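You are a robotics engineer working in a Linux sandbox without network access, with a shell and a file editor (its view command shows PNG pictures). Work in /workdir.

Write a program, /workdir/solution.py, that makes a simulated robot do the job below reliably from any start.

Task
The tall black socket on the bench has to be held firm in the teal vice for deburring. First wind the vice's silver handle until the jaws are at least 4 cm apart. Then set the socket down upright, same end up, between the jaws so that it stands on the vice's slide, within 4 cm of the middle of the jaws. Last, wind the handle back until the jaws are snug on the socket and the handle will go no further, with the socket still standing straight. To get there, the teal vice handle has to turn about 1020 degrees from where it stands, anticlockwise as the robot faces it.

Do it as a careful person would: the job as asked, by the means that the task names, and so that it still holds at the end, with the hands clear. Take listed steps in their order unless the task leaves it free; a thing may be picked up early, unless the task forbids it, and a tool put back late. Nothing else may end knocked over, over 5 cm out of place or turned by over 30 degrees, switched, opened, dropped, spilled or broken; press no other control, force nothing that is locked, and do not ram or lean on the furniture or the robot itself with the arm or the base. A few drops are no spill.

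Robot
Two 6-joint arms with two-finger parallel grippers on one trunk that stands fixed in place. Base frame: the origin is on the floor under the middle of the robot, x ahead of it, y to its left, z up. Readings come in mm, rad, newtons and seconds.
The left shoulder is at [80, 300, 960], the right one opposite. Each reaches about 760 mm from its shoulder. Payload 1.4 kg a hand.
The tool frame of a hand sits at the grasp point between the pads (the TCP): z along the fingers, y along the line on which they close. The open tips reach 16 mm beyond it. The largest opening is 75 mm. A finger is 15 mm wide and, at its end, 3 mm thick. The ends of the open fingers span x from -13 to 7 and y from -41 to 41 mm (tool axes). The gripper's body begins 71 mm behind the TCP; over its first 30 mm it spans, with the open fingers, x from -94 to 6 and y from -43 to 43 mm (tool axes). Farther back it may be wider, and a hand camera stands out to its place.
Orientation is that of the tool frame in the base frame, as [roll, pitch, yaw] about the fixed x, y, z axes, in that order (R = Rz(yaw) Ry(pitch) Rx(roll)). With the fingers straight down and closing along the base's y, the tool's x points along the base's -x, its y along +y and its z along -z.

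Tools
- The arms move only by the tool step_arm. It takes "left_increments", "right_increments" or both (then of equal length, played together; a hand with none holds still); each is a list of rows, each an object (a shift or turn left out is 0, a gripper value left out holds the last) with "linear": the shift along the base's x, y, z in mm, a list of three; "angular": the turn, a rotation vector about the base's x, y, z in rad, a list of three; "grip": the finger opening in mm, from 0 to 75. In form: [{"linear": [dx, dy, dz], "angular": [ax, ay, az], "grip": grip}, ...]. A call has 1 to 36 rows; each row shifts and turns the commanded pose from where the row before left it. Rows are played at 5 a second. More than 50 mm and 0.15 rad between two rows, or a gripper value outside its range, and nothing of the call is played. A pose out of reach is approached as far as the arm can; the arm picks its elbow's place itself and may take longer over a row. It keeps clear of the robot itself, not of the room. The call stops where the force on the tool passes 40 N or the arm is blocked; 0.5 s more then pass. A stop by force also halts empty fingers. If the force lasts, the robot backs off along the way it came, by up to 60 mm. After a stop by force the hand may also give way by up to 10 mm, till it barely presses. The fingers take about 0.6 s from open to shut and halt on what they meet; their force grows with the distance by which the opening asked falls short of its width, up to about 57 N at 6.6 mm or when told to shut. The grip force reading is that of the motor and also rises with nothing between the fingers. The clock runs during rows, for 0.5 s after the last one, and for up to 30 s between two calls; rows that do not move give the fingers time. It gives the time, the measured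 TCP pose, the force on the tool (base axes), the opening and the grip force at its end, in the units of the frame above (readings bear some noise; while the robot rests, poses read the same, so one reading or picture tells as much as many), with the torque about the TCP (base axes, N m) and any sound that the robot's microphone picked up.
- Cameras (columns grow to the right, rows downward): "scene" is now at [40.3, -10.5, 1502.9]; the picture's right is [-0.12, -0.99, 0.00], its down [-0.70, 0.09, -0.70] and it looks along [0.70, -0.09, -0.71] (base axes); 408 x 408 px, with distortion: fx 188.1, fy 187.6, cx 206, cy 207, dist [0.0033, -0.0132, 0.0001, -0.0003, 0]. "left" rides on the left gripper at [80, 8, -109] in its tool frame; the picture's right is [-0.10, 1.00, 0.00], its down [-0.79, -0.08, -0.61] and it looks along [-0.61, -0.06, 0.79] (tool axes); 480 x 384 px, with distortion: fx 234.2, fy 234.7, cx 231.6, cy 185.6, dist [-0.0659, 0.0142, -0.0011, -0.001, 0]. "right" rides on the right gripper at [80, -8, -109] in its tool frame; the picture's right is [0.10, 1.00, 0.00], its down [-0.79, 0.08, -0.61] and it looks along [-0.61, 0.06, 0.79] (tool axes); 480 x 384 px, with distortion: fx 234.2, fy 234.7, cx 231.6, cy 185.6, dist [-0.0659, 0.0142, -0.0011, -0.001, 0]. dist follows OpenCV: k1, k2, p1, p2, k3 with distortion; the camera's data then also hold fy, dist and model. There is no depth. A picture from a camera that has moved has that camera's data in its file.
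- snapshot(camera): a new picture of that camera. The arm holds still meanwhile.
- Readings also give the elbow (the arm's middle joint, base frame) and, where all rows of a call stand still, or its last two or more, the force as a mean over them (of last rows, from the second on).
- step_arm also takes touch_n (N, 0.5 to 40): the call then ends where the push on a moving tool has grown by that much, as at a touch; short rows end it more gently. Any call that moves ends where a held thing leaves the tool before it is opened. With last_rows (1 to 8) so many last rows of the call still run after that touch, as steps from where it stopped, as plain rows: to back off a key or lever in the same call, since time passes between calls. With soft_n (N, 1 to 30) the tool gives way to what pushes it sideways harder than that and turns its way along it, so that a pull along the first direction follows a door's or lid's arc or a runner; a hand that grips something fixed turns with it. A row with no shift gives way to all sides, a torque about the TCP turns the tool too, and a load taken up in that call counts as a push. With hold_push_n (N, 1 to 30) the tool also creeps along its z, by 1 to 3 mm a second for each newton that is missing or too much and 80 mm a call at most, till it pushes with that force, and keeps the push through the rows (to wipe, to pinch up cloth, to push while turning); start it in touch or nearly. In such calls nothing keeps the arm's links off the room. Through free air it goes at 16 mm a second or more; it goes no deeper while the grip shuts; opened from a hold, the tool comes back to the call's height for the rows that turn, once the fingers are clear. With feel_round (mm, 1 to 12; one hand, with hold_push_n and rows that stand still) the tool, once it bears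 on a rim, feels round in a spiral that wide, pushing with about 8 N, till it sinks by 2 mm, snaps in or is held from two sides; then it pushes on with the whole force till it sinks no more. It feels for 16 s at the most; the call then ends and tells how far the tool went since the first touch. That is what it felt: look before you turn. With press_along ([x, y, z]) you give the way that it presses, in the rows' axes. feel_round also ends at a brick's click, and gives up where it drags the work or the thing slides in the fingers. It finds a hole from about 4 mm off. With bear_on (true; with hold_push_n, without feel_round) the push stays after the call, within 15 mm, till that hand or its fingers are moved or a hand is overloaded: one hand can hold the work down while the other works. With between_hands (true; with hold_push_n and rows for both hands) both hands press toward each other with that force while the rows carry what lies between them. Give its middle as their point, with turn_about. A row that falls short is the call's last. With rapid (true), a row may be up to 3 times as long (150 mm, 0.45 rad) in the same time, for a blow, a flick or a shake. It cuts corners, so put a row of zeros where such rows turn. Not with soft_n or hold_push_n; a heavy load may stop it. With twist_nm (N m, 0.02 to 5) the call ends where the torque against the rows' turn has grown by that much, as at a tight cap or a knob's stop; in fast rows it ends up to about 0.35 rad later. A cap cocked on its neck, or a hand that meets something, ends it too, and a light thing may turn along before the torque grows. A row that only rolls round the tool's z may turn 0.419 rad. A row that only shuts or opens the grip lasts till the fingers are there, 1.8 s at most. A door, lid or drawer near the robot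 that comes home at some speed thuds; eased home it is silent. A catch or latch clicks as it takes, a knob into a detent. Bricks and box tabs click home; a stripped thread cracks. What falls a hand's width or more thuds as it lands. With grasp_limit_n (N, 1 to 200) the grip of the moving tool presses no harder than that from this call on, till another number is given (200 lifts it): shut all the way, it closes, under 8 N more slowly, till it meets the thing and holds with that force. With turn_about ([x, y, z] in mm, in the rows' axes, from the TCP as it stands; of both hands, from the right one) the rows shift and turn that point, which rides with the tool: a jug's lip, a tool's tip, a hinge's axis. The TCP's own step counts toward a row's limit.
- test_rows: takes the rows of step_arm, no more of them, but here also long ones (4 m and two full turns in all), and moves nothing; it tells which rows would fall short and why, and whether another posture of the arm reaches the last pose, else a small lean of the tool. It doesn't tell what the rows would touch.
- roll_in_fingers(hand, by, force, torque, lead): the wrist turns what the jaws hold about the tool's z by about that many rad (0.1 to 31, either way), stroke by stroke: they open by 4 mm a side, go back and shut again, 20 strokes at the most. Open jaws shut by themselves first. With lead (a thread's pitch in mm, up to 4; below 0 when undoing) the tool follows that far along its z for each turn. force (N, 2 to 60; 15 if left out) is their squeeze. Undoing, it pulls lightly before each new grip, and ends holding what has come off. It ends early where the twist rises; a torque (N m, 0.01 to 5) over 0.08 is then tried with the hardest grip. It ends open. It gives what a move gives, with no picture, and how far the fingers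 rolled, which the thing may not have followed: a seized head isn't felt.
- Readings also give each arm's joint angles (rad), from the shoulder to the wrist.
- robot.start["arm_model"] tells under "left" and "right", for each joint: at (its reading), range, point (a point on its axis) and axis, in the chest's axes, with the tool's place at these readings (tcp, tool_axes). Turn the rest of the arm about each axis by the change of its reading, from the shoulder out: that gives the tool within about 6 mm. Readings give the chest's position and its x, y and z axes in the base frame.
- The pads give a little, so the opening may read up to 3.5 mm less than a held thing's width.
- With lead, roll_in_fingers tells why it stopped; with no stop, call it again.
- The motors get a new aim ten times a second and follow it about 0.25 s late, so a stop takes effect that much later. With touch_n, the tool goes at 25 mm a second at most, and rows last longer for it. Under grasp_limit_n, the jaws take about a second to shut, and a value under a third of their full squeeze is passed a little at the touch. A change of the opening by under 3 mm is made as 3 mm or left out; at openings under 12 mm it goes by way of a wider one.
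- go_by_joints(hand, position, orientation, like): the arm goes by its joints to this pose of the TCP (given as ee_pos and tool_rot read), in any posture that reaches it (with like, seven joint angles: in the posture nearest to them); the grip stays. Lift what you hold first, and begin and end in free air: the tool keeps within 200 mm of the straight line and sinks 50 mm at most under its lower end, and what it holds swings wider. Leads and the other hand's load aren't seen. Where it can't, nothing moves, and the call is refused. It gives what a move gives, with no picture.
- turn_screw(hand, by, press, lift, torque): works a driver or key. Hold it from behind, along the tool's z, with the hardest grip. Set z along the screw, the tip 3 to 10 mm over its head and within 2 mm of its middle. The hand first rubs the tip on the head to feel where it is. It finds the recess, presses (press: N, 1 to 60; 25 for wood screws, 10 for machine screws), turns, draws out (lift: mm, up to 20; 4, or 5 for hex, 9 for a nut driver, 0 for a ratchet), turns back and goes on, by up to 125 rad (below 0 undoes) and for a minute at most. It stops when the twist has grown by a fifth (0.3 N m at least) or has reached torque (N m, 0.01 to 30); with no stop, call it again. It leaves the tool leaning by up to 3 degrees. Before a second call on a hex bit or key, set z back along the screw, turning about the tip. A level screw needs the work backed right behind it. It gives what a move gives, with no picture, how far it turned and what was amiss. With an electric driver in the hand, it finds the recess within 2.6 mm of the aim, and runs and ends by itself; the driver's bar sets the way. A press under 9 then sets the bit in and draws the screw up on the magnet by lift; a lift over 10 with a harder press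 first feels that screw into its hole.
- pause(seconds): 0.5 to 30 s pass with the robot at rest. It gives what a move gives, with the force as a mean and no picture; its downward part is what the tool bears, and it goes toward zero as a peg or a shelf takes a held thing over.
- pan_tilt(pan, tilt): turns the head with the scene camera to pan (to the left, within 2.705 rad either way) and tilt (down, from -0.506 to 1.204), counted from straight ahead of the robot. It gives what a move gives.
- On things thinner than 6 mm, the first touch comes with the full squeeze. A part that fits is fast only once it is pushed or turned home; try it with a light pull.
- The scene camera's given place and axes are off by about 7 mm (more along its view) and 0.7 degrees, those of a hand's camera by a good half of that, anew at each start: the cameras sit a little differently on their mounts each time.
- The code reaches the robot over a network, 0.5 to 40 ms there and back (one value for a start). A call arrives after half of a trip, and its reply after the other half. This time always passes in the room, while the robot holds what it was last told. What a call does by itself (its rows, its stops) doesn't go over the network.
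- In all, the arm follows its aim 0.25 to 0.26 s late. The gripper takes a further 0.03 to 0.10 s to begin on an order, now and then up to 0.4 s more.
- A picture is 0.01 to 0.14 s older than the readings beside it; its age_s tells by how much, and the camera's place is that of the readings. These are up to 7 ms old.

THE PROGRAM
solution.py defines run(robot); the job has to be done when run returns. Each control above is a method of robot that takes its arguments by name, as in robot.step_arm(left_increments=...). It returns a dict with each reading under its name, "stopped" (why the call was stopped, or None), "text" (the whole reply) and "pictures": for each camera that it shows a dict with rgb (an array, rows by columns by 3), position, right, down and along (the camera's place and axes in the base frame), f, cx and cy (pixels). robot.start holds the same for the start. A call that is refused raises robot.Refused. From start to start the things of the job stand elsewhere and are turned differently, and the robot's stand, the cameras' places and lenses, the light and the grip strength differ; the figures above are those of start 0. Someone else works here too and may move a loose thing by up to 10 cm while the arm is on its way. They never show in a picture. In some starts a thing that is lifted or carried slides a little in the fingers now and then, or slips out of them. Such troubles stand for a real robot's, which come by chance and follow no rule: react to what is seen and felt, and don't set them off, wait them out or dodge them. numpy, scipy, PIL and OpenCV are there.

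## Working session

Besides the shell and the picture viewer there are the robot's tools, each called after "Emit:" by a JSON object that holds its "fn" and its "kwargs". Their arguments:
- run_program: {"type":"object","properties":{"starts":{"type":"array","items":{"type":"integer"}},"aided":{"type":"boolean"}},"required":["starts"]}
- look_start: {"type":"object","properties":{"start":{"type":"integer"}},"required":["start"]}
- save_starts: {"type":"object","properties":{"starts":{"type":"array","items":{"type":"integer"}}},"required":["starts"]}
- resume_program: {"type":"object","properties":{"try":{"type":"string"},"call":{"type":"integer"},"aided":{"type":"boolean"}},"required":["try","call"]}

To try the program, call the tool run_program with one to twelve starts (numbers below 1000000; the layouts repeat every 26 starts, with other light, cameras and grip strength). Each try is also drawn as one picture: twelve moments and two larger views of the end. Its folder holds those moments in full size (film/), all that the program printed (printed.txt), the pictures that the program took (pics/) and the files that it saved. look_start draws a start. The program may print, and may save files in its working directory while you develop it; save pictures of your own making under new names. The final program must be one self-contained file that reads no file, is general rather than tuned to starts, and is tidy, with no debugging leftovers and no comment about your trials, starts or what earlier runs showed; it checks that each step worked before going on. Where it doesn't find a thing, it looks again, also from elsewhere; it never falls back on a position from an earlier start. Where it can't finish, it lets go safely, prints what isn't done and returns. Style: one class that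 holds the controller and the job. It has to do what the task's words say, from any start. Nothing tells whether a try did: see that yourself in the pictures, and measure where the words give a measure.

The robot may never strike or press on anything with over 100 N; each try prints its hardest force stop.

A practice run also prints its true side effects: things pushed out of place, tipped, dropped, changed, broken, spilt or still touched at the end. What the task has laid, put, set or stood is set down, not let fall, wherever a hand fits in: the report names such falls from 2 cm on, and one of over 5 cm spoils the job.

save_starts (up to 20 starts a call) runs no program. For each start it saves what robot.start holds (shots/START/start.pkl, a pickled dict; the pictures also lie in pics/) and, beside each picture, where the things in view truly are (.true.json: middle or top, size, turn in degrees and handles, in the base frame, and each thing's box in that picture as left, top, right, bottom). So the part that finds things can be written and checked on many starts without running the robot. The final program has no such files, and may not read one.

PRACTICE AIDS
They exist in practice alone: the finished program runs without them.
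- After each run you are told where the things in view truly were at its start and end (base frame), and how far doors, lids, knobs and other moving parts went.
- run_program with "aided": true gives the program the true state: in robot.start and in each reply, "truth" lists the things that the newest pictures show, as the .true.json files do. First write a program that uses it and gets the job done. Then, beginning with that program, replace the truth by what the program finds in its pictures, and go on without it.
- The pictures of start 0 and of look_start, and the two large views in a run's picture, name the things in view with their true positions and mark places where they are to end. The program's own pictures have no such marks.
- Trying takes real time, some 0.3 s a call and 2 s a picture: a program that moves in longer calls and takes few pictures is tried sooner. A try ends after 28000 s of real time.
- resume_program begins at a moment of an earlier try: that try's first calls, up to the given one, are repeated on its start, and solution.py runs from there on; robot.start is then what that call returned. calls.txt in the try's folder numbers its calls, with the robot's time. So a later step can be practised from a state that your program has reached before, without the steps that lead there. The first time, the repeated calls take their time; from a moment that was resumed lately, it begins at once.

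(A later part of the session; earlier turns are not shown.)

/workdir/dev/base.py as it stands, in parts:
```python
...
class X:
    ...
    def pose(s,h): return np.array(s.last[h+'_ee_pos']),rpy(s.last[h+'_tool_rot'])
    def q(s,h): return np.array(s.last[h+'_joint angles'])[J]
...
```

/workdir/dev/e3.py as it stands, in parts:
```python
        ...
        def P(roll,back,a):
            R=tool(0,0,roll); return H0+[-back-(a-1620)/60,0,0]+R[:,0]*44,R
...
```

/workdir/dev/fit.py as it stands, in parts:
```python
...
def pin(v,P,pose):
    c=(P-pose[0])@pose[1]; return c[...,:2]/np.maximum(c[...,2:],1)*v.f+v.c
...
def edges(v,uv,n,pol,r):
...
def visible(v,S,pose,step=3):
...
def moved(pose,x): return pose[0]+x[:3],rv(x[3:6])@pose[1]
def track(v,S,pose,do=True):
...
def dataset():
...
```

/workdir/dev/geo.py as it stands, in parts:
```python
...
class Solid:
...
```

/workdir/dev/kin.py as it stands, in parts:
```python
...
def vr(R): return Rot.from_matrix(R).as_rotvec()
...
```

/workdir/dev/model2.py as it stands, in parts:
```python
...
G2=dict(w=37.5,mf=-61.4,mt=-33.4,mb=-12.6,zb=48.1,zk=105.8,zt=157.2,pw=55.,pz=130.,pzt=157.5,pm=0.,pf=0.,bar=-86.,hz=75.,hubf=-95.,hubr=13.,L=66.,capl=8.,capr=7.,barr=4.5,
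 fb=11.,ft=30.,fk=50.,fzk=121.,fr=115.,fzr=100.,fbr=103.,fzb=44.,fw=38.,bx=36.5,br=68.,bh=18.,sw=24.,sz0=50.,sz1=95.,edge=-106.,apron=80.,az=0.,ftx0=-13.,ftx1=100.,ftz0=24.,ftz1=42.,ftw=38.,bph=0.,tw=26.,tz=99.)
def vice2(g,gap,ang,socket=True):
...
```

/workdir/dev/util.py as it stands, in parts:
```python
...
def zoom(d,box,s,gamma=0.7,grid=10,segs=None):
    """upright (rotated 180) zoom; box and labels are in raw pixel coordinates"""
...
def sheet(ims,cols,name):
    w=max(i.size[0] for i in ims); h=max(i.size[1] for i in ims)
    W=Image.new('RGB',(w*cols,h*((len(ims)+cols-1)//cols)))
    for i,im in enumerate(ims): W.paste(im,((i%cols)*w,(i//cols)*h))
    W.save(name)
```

View /workdir/m1.png

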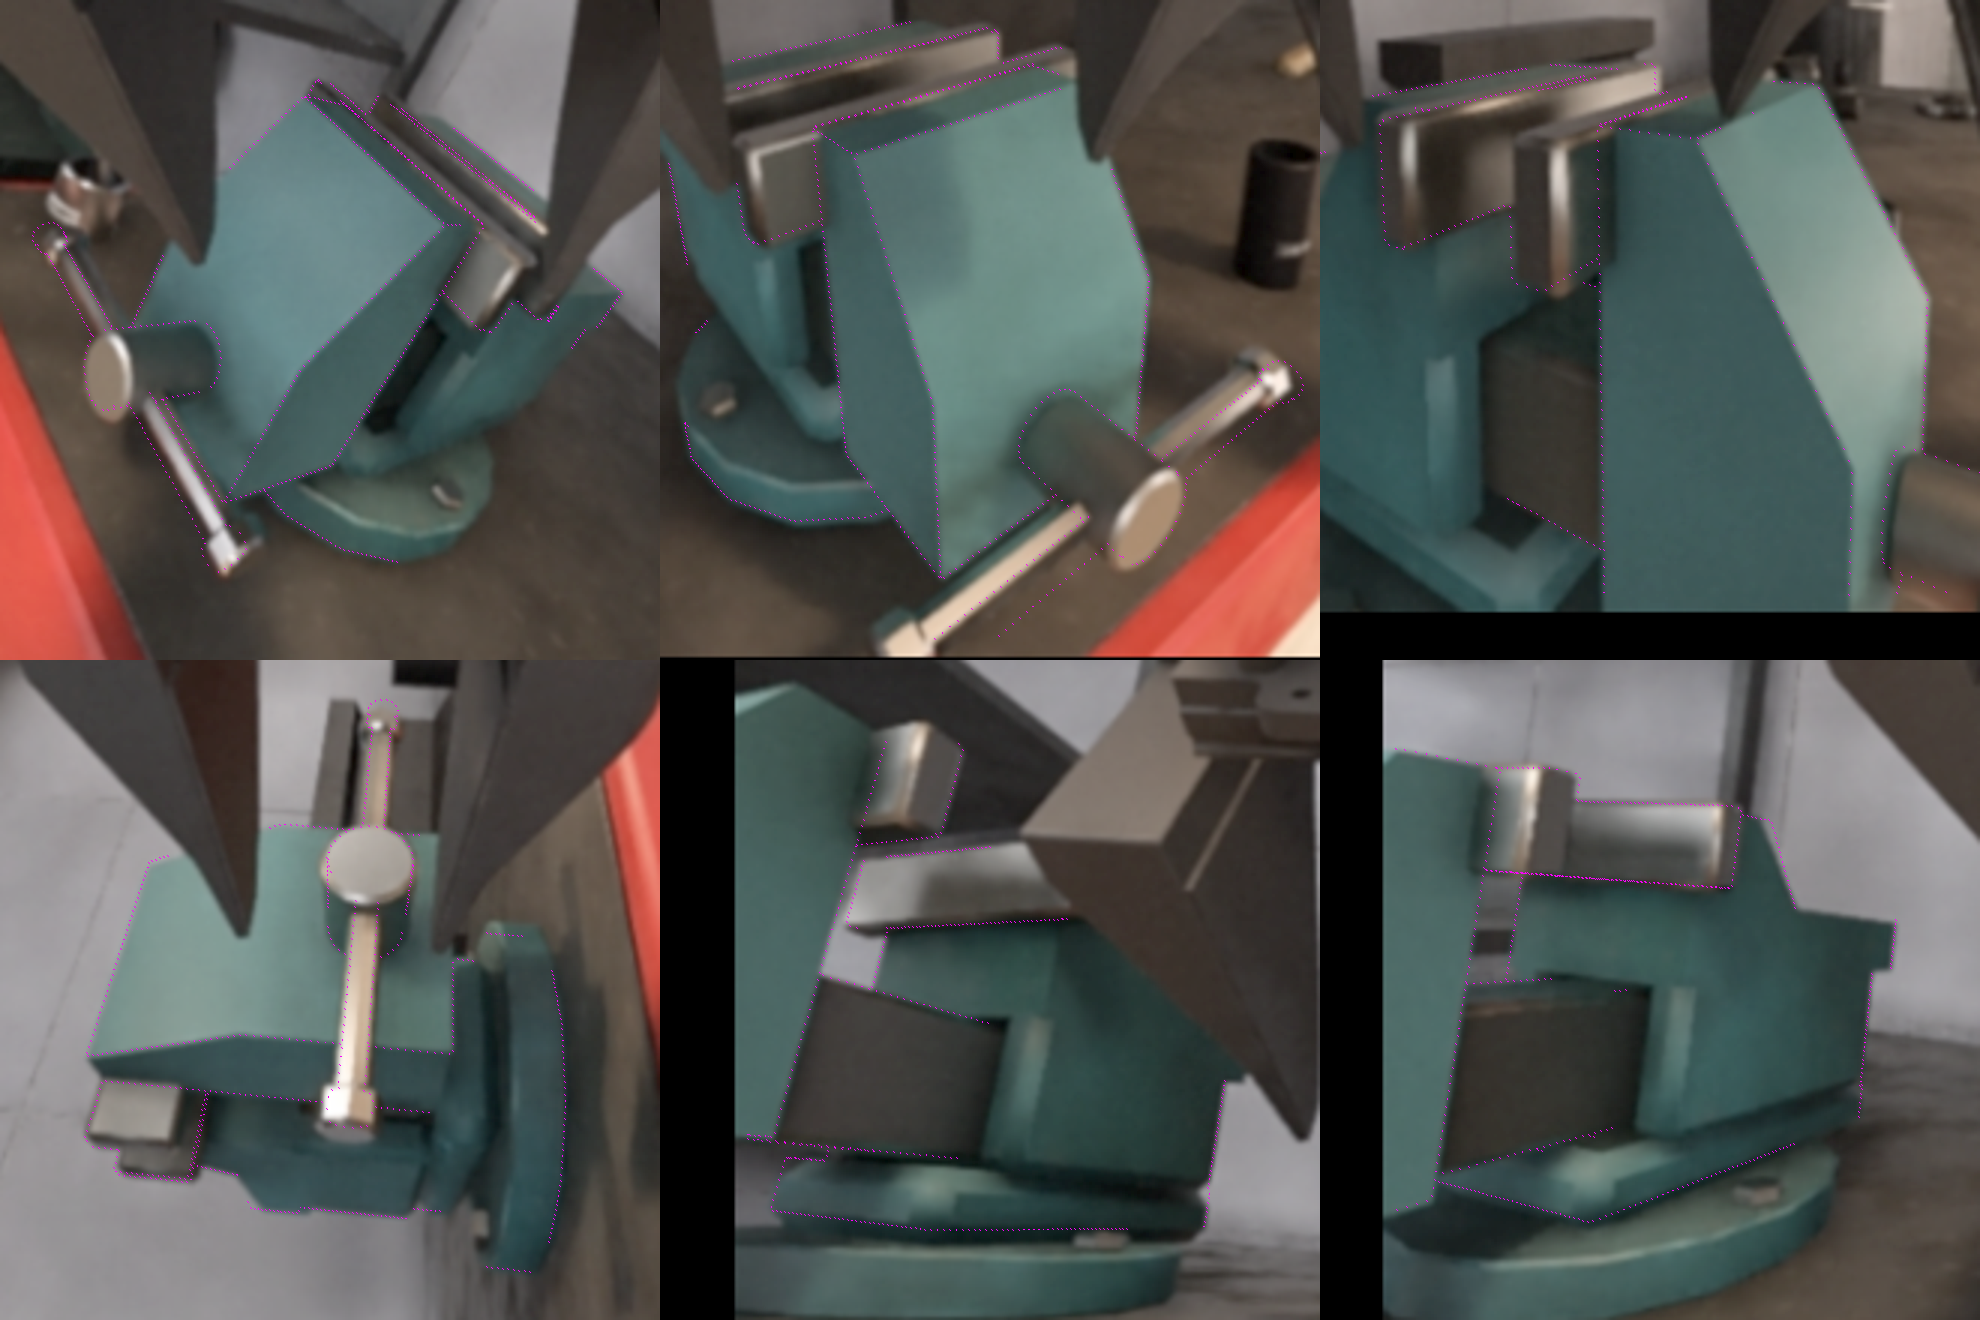

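```bash
cd /workdir && cat > dev/t13.py <<'E'
from model2 import *
D=dataset(); g,poses=pickle.load(open('dev/g2.pkl','rb')); ims=[]
for j in (0,4,6,7,10,12,16,21,22):
    d=D[j]; S=[Solid(*s) for s in vice2(g,d.gap,d.ang)]; e=visible(d.v,S,poses[j],2)
    ims.append(zoom({'rgb':d.v.im.astype(np.uint8)},(0,0,480,260),2,.6,0,[[p,p+.3] for p in e.uv]))
sheet(ims[:8],2,'m1.png')
st,log=pickle.load(open('runs/007_start2/log.pkl','rb'))
for i in(54,59,71,93): print(log[i][3]['truth'])
E
python3 dev/t13.py
```

```text
[{'name': 'teal vice handle', 'centre': [515.0, 70.0, 915.0], 'handles': [[512.0, 115.0, 917.0]], 'moves': 'turns', 'axis': [-1.0, 0.0, 0.0], 'pivot': [515.0, 70.0, 915.0], 'now': 2698.0, 'shut_open': [0.0, 2880.0]}, {'name': 'impact socket', 'centre': [610.0, -150.0, 877.0], 'size': [35.0, 35.0, 75.0], 'yaw': -90.0, 'tilt': 0, 'foot_top_z': [840.0, 915.0]}, {'name': 'teal vice jaws', 'top': [630.0, 70.0, 937.0], 'size': [110.0, 25.0], 'yaw': -90.0}, {'name': 'socket', 'centre': [600.0, 251.0, 859.0], 'size': [39.0, 39.0, 38.0], 'yaw': -90.0, 'tilt': 0, 'foot_top_z': [840.0, 878.0]}, {'name': 'teal vice jaw', 'centre': [604.0, 70.0, 930.0], 'moves': 'slides', 'axis': [-1.0, 0.0, 0.0], 'now': 45.0, 'shut_open': [0.0, 48.0]}, {'name': 'rail anvil', 'centre': [920.0, -282.0, 915.0], 'size': [320.0, 120.0, 150.0], 'yaw': -90.0, 'tilt': 0, 'foot_top_z': [840.0, 990.0]}]
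[{'name': 'teal vice handle', 'centre': [515.0, 70.0, 915.0], 'handles': [[512.0, 115.0, 917.0]], 'moves': 'turns', 'axis': [-1.0, 0.0, 0.0], 'pivot': [515.0, 70.0, 915.0], 'now': 2698.0, 'shut_open': [0.0, 2880.0]}, {'name': 'impact socket', 'centre': [610.0, -150.0, 877.0], 'size': [35.0, 35.0, 75.0], 'yaw': -90.0, 'tilt': 0, 'foot_top_z': [840.0, 915.0]}, {'name': 'teal vice jaws', 'top': [630.0, 70.0, 937.0], 'size': [110.0, 25.0], 'yaw': -90.0}, {'name': 'socket', 'centre': [600.0, 251.0, 859.0], 'size': [39.0, 39.0, 38.0], 'yaw': -90.0, 'tilt': 0, 'foot_top_z': [840.0, 878.0]}, {'name': 'teal vice jaw', 'centre': [604.0, 70.0, 930.0], 'moves': 'slides', 'axis': [-1.0, 0.0, 0.0], 'now': 45.0, 'shut_open': [0.0, 48.0]}, {'name': 'rail anvil', 'centre': [920.0, -282.0, 915.0], 'size': [320.0, 120.0, 150.0], 'yaw': -90.0, 'tilt': 0, 'foot_top_z': [840.0, 990.0]}]
[{'name': 'teal vice handle', 'centre': [515.0, 70.0, 915.0], 'handles': [[512.0, 115.0, 917.0]], 'moves': 'turns', 'axis': [-1.0, 0.0, 0.0], 'pivot': [515.0, 70.0, 915.0], 'now': 2698.0, 'shut_open': [0.0, 2880.0]}, {'name': 'impact socket', 'centre': [621.0, -16.0, 990.0], 'size': [35.0, 35.0, 75.0], 'yaw': -72.0, 'tilt': 0, 'foot_top_z': [952.0, 1028.0]}, {'name': 'teal vice jaws', 'top': [630.0, 70.0, 937.0], 'size': [110.0, 25.0], 'yaw': -90.0}, {'name': 'teal vice jaw', 'centre': [604.0, 70.0, 930.0], 'moves': 'slides', 'axis': [-1.0, 0.0, 0.0], 'now': 45.0, 'shut_open': [0.0, 48.0]}, {'name': 'socket', 'centre': [600.0, 251.0, 859.0], 'size': [39.0, 39.0, 38.0], 'yaw': -90.0, 'tilt': 0, 'foot_top_z': [840.0, 878.0]}, {'name': 'rail anvil', 'centre': [920.0, -282.0, 915.0], 'size': [320.0, 120.0, 150.0], 'yaw': -90.0, 'tilt': 0, 'foot_top_z': [840.0, 990.0]}]
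[{'name': 'teal vice handle', 'centre': [515.0, 70.0, 915.0], 'handles': [[512.0, 115.0, 917.0]], 'moves': 'turns', 'axis': [-1.0, 0.0, 0.0], 'pivot': [515.0, 70.0, 915.0], 'now': 2698.0, 'shut_open': [0.0, 2880.0]}, {'name': 'impact socket', 'centre': [622.0, 67.0, 974.0], 'size': [35.0, 35.0, 75.0], 'yaw': -74.0, 'tilt': 0, 'foot_top_z': [937.0, 1012.0]}, {'name': 'teal vice jaws', 'top': [630.0, 70.0, 937.0], 'size': [110.0, 25.0], 'yaw': -90.0}, {'name': 'teal vice jaw', 'centre': [604.0, 70.0, 930.0], 'moves': 'slides', 'axis': [-1.0, 0.0, 0.0], 'now': 45.0, 'shut_open': [0.0, 48.0]}, {'name': 'socket', 'centre': [600.0, 251.0, 859.0], 'size': [39.0, 39.0, 38.0], 'yaw': -90.0, 'tilt': 0, 'foot_top_z': [840.0, 878.0]}]
```

View /workdir/m1.png

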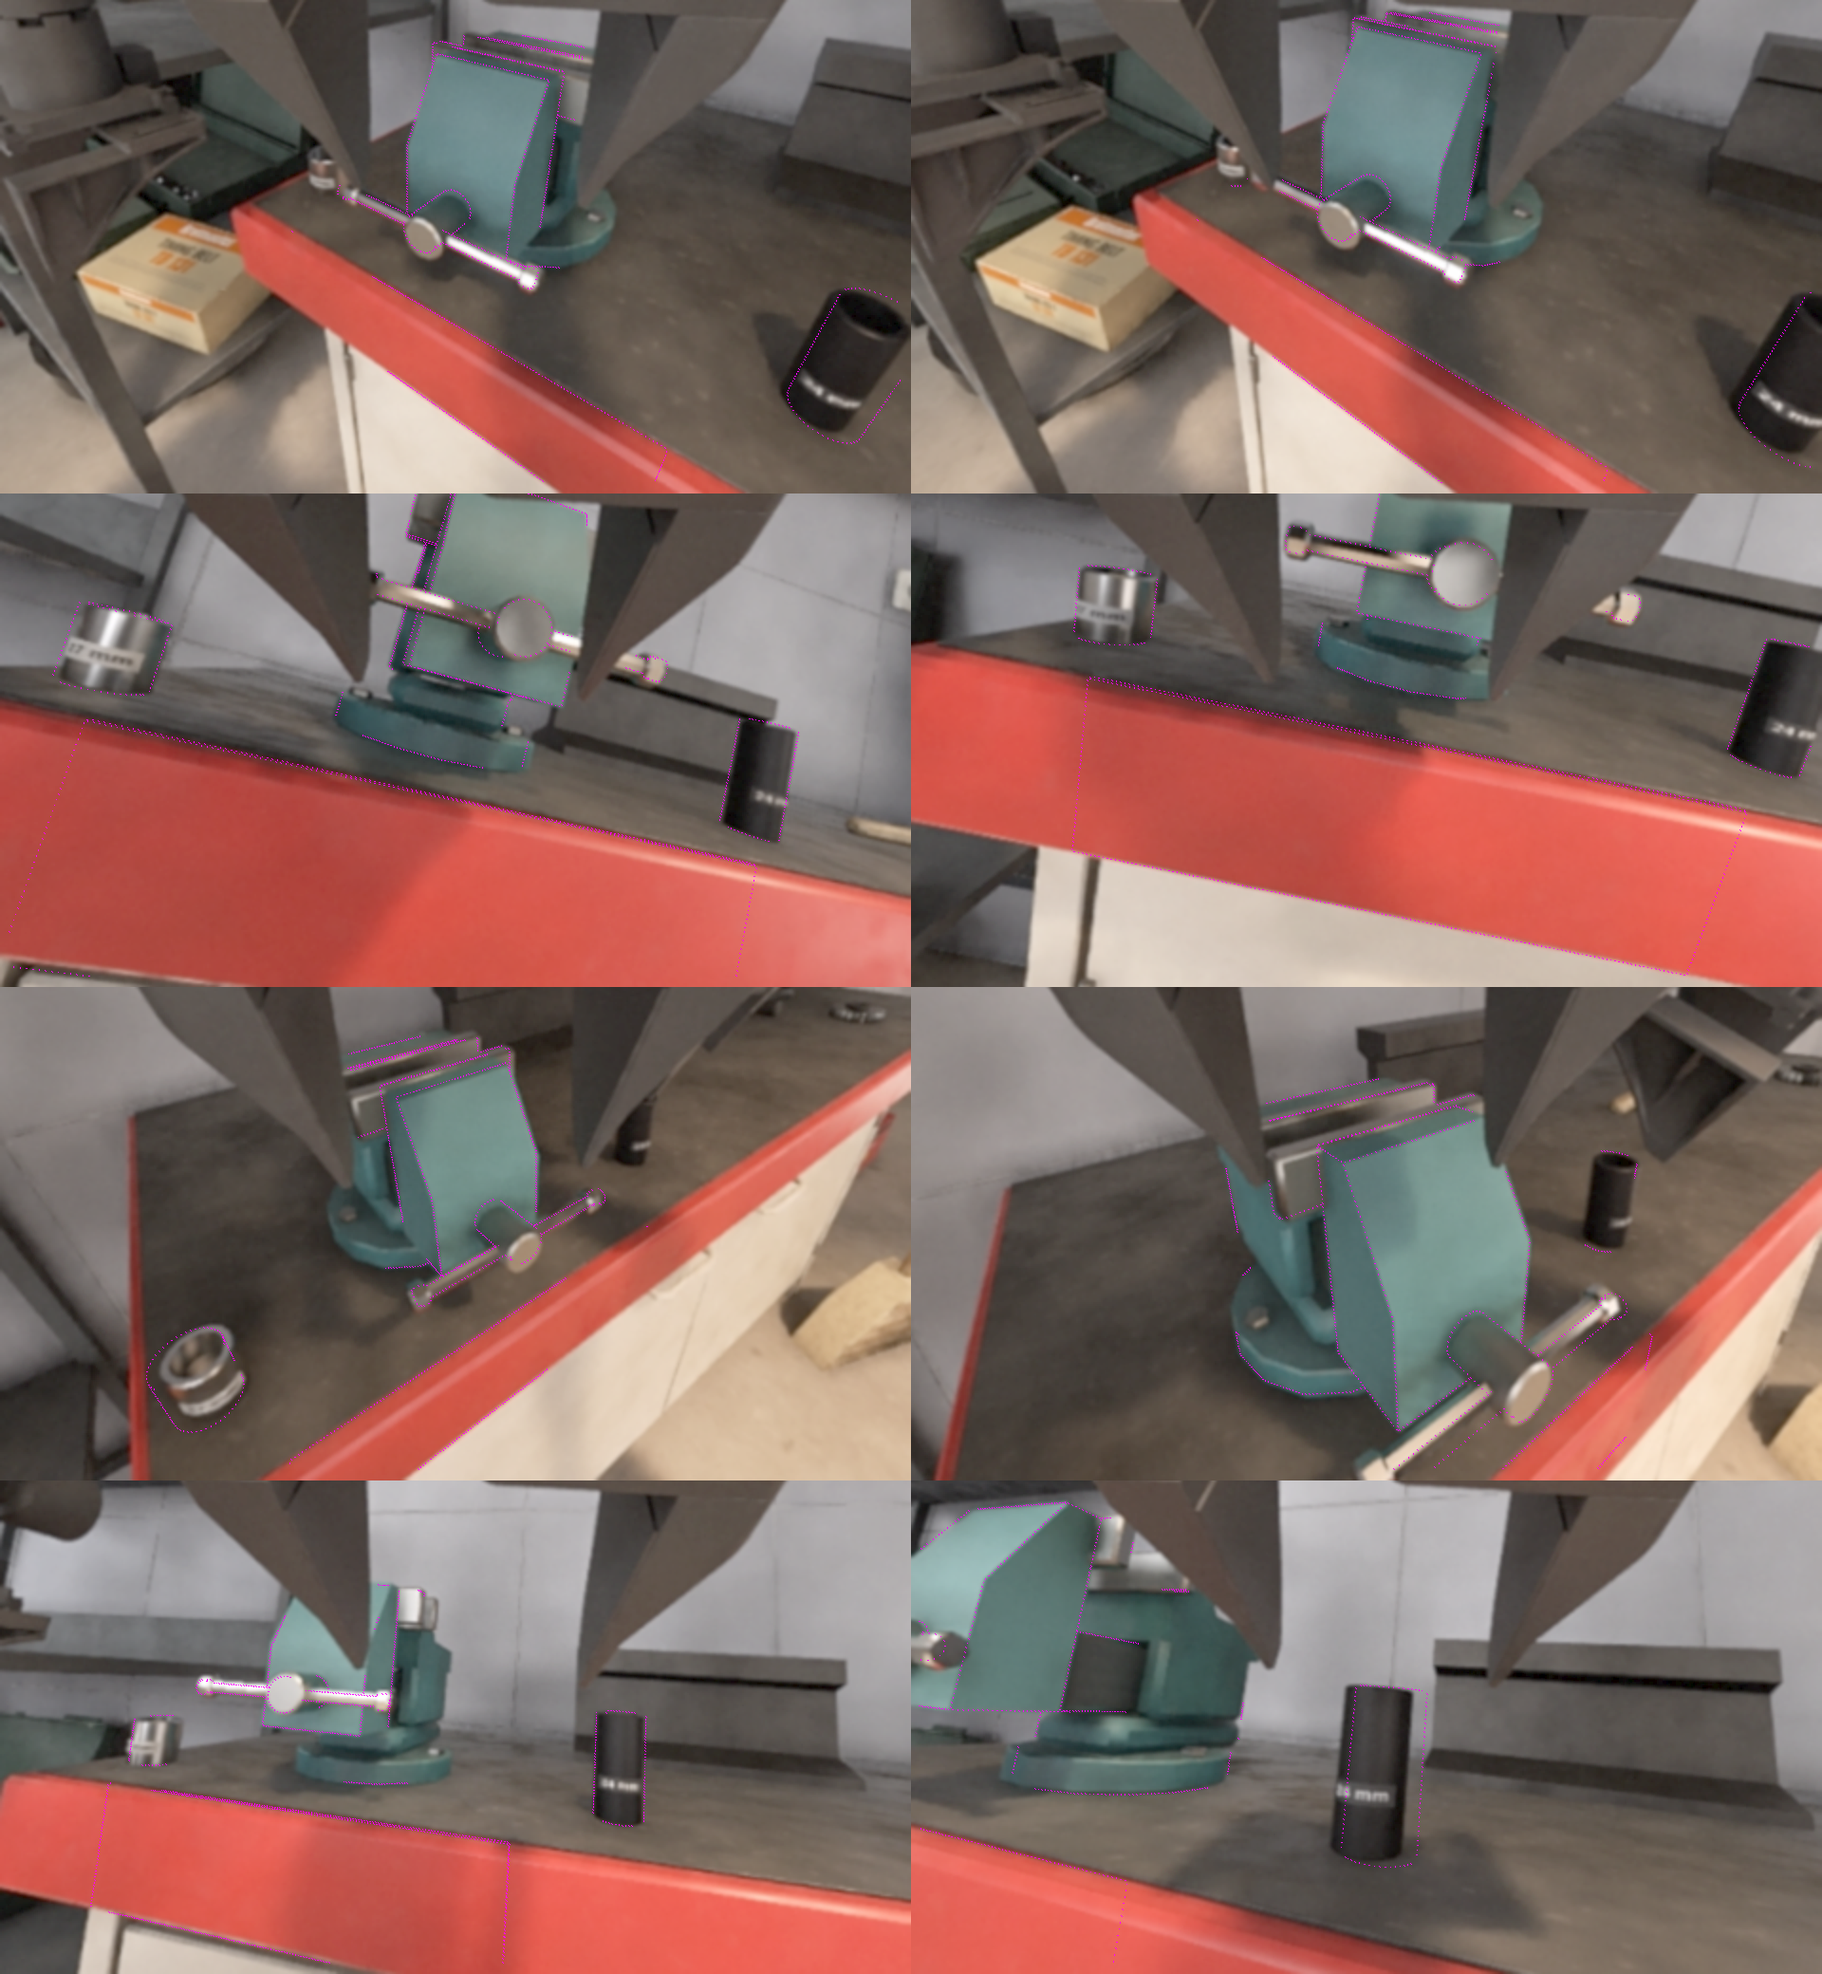

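```bash
cd /workdir && cat > dev/t14.py <<'E'
from model2 import *
import fit
D=dataset(); g=dict(G2)
g.update(fw=41,fb=8,fk=51,fr=117,fzr=96,apron=85,sw=20,sz0=47,sz1=97,ftx1=112)
free=[k for k in g if k not in('fzb','tw','tz')]
def V(g,d): return vice2(g,d.gap,d.ang,not(d.name[:3]=='007' and int(d.name.split()[1])>59))
for d in D:
    d.read=d.pose; d.pose,q=track(d.v,[Solid(*s) for s in V(g,d)][:13],d.read)
def shifted(v,uv,n,pol,R):
    l=cv2.GaussianBlur(np.log(v.im.mean(2)+5),(0,0),.8); gx=cv2.Sobel(l,-1,1,0)/8; gy=cv2.Sobel(l,-1,0,1)/8
    s=np.mgrid[-R:R+1,-R:R+1].reshape(2,-1).T; q=(uv[None]+s[:,None]).round().astype(int); q=np.clip(q,0,[479,383])
    gr=gx[q[...,1],q[...,0]]*n[:,0]+gy[q[...,1],q[...,0]]*n[:,1]
    gr=np.abs(gr) if pol is None else gr*pol
    return s[np.clip(gr,-.1,.1).sum(1).argmax()]
for it,r in enumerate((5,5,4,4,3,3,3,2,2,2)):
    A=[];b=[]; n=len(free); N=n+6*len(D)
    for j,d in enumerate(D):
        S=[Solid(*s) for s in V(g,d)]; e=visible(d.v,S,d.pose); o,w=edges(d.v,e.uv,e.n,e.pol,r)
        kind=np.array([s.kind for s in S])[e.si]; w=w*np.where(np.isin(kind,['bar','hub','steel']),.3,1)
        w[(kind=='red')&(np.abs(e.P[:,1])>149)]=0; w[kind=='red']*=.5
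        for k in('black','silver'):
            m=kind==k
            if m.sum()<40: w[m]=0; continue
            pol=np.sign(((e.uv[m]-e.uv[m].mean(0))*e.n[m]).sum(1)) if k=='black' else None
            s=shifted(d.v,e.uv[m],e.n[m],pol,14 if it<6 else 2); o[m],w[m]=edges(d.v,e.uv[m]+s,e.n[m],e.pol[m]*0,2); o[m]+=e.n[m]@s; w[m]=1.5 if k=='black' else 1
        def f(g,pose):
            W=np.concatenate([np.array(s[0],float) for s in V(g,d)]); return ((pin(d.v,W[e.ia]*(1-e.t)+W[e.ib]*e.t,pose)-e.uv)*e.n).sum(1)
        Jm=np.zeros((len(o),N))
        for i,k in enumerate(free): Jm[:,i]=f({**g,k:g[k]+.01},d.pose)/.01
        for i in range(6): x=np.zeros(6); x[i]=1e-4; Jm[:,n+6*j+i]=f(g,moved(d.pose,x))/1e-4
        A.append(Jm*w[:,None]); b.append(o*w)
    A=np.concatenate(A); b=np.concatenate(b)
    pw=np.r_[np.full(n,.1),np.tile([.03,.03,.03,10,10,10],len(D))]
    pr=np.r_[np.zeros(n),np.concatenate([np.r_[d.read[0]-d.pose[0],vr(d.read[1]@d.pose[1].T)] for d in D])]
    x=np.zeros(N)
    for k in range(12):
        w=1/(1+((A@x-b)/(r/(1.5 if it<4 else 4)))**2) if k else np.ones(len(b))
        x=np.linalg.solve((A.T*w)@A+np.diag(pw**2),(A.T*w)@b+pw**2*pr)
    for i,k in enumerate(free): g[k]=round(g[k]+x[i],2)
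    for j,d in enumerate(D): d.pose=moved(d.pose,x[n+6*j:n+6*j+6])
    print(r,np.median(np.abs(A@x-b)[b!=0]))
print({k:float(v) for k,v in g.items()}); pickle.dump((g,[d.pose for d in D]),open('dev/g2.pkl','wb'))
for d in D:
    print(d.name,d.pose[0]-d.read[0],np.degrees(vr(d.pose[1]@d.read[1].T)))
E
python3 dev/t14.py && python3 dev/t13.py >/dev/null
```

```text
5 0.3550100151234202
5 0.338088720371132
4 0.3228075945776615
4 0.324057997556346
3 0.26701489021456004
3 0.26362631581267293
3 0.2635549725948142
2 0.22811862066601923
2 0.2270129905742521
2 0.22599560464962465
{'w': 40.03, 'mf': -63.15, 'mt': -33.41, 'mb': -11.16, 'zb': 47.9, 'zk': 109.63, 'zt': 164.21, 'pw': 60.21, 'pz': 135.14, 'pzt': 164.2, 'pm': -3.69, 'pf': 1.59, 'bar': -91.42, 'hz': 75.6, 'hubf': -98.27, 'hubr': 12.83, 'L': 69.98, 'capl': 6.1, 'capr': 4.28, 'barr': 3.16, 'fb': 7.63, 'ft': 35.15, 'fk': 57.74, 'fzk': 125.9, 'fr': 128.45, 'fzr': 99.01, 'fbr': 113.52, 'fzb': 44.0, 'fw': 44.77, 'bx': 39.24, 'br': 74.53, 'bh': 17.87, 'sw': 20.78, 'sz0': 47.3, 'sz1': 96.1, 'edge': -110.44, 'apron': 89.46, 'az': -2.53, 'ftx0': -8.41, 'ftx1': 122.89, 'ftz0': 24.55, 'ftz1': 36.62, 'ftw': 38.76, 'bph': -0.13, 'tw': 26.0, 'tz': 99.0}
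005_start2 3 [-16.31   0.71   3.21] [ 0.37 -1.89 -1.95]
005_start2 5 [-15.25  -0.51  -0.76] [ 0.73 -2.55 -1.65]
005_start2 7 [-15.63  -3.26   3.55] [ 0.58 -0.23 -0.97]
005_start2 9 [-16.49  -2.41   3.68] [ 0.81 -1.26 -1.49]
005_start2 11 [-16.97  -0.15   0.44] [ 0.67 -2.19 -1.39]
005_start2 13 [-14.31  -2.4   -2.5 ] [ 1.23 -2.23 -0.72]
005_start2 15 [-14.06   5.86   0.75] [ 1.13 -0.51 -0.59]
005_start2 19 [-16.24   4.62   5.12] [ 0.76 -0.07 -0.51]
005_start2 21 [-14.48  -2.1    5.1 ] [ 0.18 -1.22 -1.6 ]
005_start2 23 [-6.96 -9.58 11.42] [-1.13  0.24 -1.19]
005_start2 35 [-8.96 -0.23 -6.98] [ 0.37 -1.07  0.69]
005_start2 37 [-6.18 -2.12 -6.81] [ 0.75 -0.65  0.39]
005_start2 39 [-5.07 -0.1  -5.18] [ 0.46  0.3  -0.25]
005_start2 41 [-5.63 -0.34 -5.17] [ 0.6   0.37 -0.31]
005_start2 43 [-5.26 -0.93 -4.62] [0.09 0.59 0.02]
005_start2 49 [-8.11 -0.84 -6.4 ] [ 0.43 -0.6   0.59]
007_start2 1 [-17.73  -1.59  10.75] [ 0.9   0.77 -0.85]
007_start2 3 [-16.46   1.7    5.15] [ 1.32 -0.45 -0.17]
007_start2 24 [-18.62   2.54   5.88] [ 1.42 -0.37 -0.05]
007_start2 45 [-16.27   1.93   5.81] [ 1.37 -0.34 -0.37]
007_start2 51 [-18.54 -10.06   2.36] [ 1.02  0.1  -0.6 ]
007_start2 54 [-19.75  -2.92   6.12] [ 0.92  0.26 -1.23]
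007_start2 59 [-20.1   -2.91   3.73] [ 0.75 -0.13 -1.43]
007_start2 65 [-19.07  -1.66   2.48] [ 0.71 -0.04 -1.39]
007_start2 71 [-18.18  -5.55  -0.92] [ 0.91  0.04 -0.84]
007_start2 91 [-8.26 -4.89 -2.46] [1.36 0.82 1.58]
007_start2 93 [-18.8   -5.69  -9.93] [ 2.39 -1.61 -1.09]
```

View /workdir/m1.png

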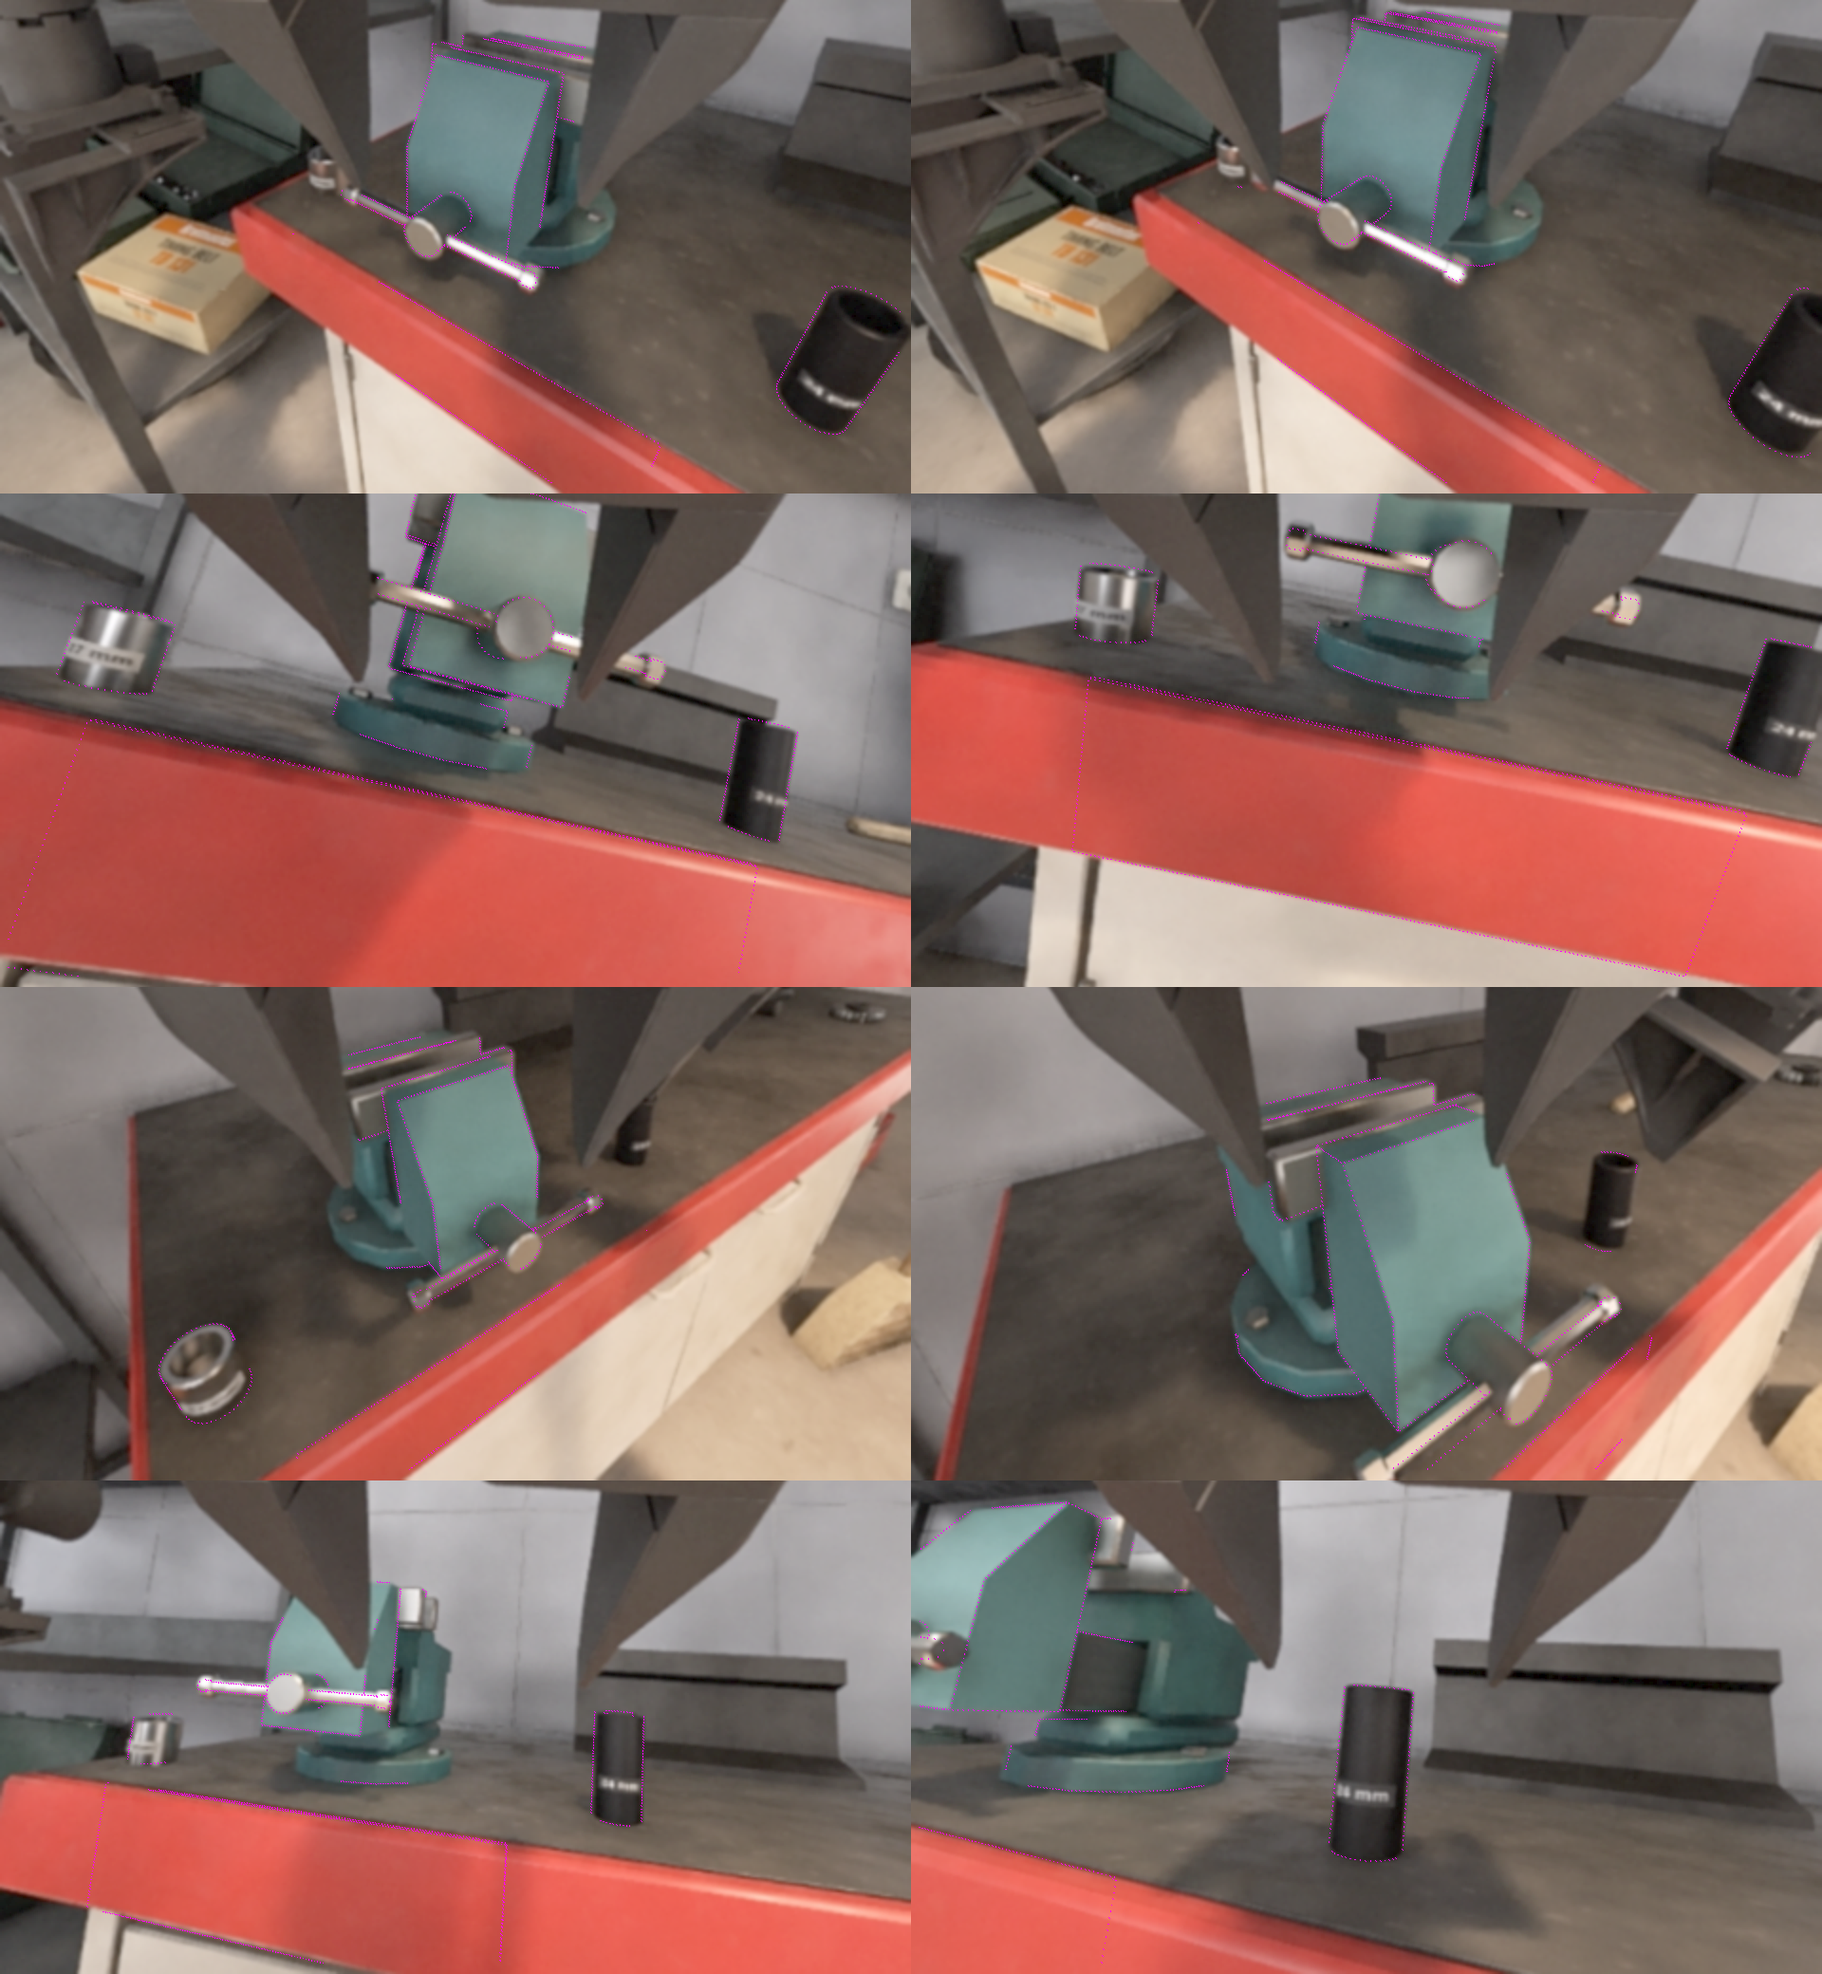

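```bash
cd /workdir && grep -n "see" runs/007_start2/printed.txt | tail -32; grep -n "arc" runs/007_start2/printed.txt | tail -7 | cut -c1-260; python3 - <<'E'
import pickle,numpy as np
P,E=pickle.load(open('dev/finger.pkl','rb')); print(E[4].round(3),E[5].round(3))
st,log=pickle.load(open('runs/007_start2/log.pkl','rb'))
print([(i,l[1]) for i,l in enumerate(log) if l[0]=='snapshot'])
E
```

```text
52:   see right opened [([610.0, -150.0, 877.0], 0)] [2698.0]
56:   see right pregrasp [([610.0, -150.0, 877.0], 0)] [2698.0]
57:   see scene  [([610.0, -150.0, 877.0], 0)] [2698.0]
63:   see right at [([610.0, -150.0, 877.0], 0)] [2698.0]
65:   see right shut [([610.0, -150.0, 878.0], 0)] [2698.0]
67:   see right lift1 [([603.0, -152.0, 878.0], 3)] [2698.0]
69:   see right lift2 [([596.0, -153.0, 954.0], 7)] [2698.0]
71:   see right far [([547.0, -47.0, 953.0], 7)] [2698.0]
77:   see right side [([621.0, -16.0, 990.0], 0)] [2698.0]
80:   see right side [([621.0, -16.0, 990.0], 0)] [2698.0]
82:   see right enter [([622.0, 21.0, 993.0], 1)] [2698.0]
84:   see right enter [([624.0, 65.0, 992.0], 1)] [2698.0]
86:   see right down [([624.0, 65.0, 987.0], 1)] [2698.0]
88:   see right down [([624.0, 65.0, 980.0], 1)] [2698.0]
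90:   see right down [([624.0, 65.0, 980.0], 1)] [2698.0]
92:   see right down [([624.0, 65.0, 980.0], 2)] [2698.0]
94:   see right down [([625.0, 66.0, 980.0], 2)] [2698.0]
96:   see right open [([622.0, 67.0, 974.0], 0)] [2698.0]
98:   see right up [([622.0, 67.0, 974.0], 0)] [2698.0]
100:   see right back [([622.0, 67.0, 974.0], 0)] [2698.0]
101:   see scene  [([622.0, 67.0, 974.0], 0)] [2698.0]
105:   see right stand [([622.0, 67.0, 974.0], 0)] [2698.0]
109:   see right end [([625.0, 67.0, 974.0], 0)] [2521.9]
113:   see right stand [([625.0, 67.0, 974.0], 0)] [2521.9]
117:   see right end [([625.0, 67.0, 974.0], 0)] [2339.5]
121:   see right stand [([625.0, 67.0, 974.0], 0)] [2339.5]
125:   see right end [([625.0, 67.0, 974.0], 0)] [2174.5]
130:   see right stand [([625.0, 67.0, 974.0], 0)] [2174.2]
134:   see right end [([625.0, 67.0, 974.0], 0)] [2093.3]
138:   see right stand [([625.0, 67.0, 974.0], 0)] [2092.8]
143:   see right end [([625.0, 67.0, 974.0], 0)] [2089.3]
169:   see right done [([625.0, 67.0, 974.0], 0)] [2089.5]
42:arc 90 -90 right t 109.5 p [492.3 -12.7 924.5] dp [-15.7 -38.7   9.5] dR [ 0.69 -1.37 -9.59] q [ 0.92  0.91  1.84 -1.23  2.65 -1.6 ] F [-2.2, -4.1, 2.7] T [-0.01, 0.05, 0.03] g 0.0 34.9 None
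49:arc 90 -90 right t 128.7 p [504.4  28.5 912.6] dp [-0.6  2.5 -2.4] dR [0.92 0.01 0.1 ] q [ 0.93  0.96  1.76 -1.15  2.5  -1.55] F [-0.2, 0.3, 1.4] T [0.11, 0.23, 0.14] g 8.7 51.8 None
108:arc -90 90 right t 192.6 p [506.5 120.9 911.6] dp [-1.5  6.9 -3.4] dR [-2.7   0.65  2.  ] q [ 0.92  0.95  1.76 -1.11  2.46  1.54] F [4.0, 4.1, -0.6] T [-0.01, -0.03, -0.08] g 8.7 52.4 None
116:arc -90 90 right t 213.9 p [508.5 125.1 913.4] dp [-2.5 11.1 -1.6] dR [-0.11 -0.11  3.68] q [ 0.92  0.96  1.75 -1.14  2.42  1.57] F [6.5, 6.2, 0.3] T [-0.05, -0.09, 0.12] g 8.4 51.9 None
124:arc -90 90 right t 235.2 p [511.  131.  898.7] dp [ -3.   17.  -16.3] dR [-3.31  2.16  5.04] q [ 0.91  0.98  1.72 -1.07  2.4   1.56] F [17.0, 16.9, -0.8] T [-0.2, 0.04, 0.11] g 9.9 51.8 None
133:arc -90 90 right t 245.8 p [519.7  89.2 916.8] dp [  2.7 -24.8   1.8] dR [ 41.9  -11.01  -9.74] q [ 0.93  1.23  1.51 -1.44  2.71  2.07] F [-13.7, -15.9, 13.8] T [-0.36, 1.06, 0.83] g 31.0 52.1 None
141:arc -90 90 right t 263.2 p [512.7  41.9 841.4] dp [ -7.3 -72.1 -73.6] dR [-139.44   11.51   -9.59] q [ 0.94  1.25  1.45 -1.29  2.7  -1.01] F [-1.0, -1.7, 1.7] T [-0.2, 0.1, -0.1] g 0.0 40.1 stopped in row 9 (right hand): the torque grew by the amount asked
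[ 2.402e+00 -1.144e+00  2.893e+00  2.000e-03 -8.000e-03  1.000e-03] [ 4.125e+00 -4.030e-01 -5.886e+00 -4.000e-03 -5.000e-03  2.000e-03]
[(1, 'pre'), (3, 'stand'), (10, 'stand'), (17, 'stand'), (24, 'stand'), (31, 'stand'), (38, 'stand'), (45, 'stand'), (51, 'opened'), (54, 'pregrasp'), (55, ''), (59, 'at'), (61, 'shut'), (63, 'lift1'), (65, 'lift2'), (67, 'far'), (71, 'side'), (73, 'side'), (75, 'enter'), (77, 'enter'), (79, 'down'), (81, 'down'), (83, 'down'), (85, 'down'), (87, 'down'), (89, 'open'), (91, 'up'), (93, 'back'), (94, ''), (98, 'stand'), (102, 'end'), (106, 'stand'), (110, 'end'), (114, 'stand'), (118, 'end'), (122, 'stand'), (126, 'end'), (131, 'stand'), (135, 'end'), (138, 'done')]
```

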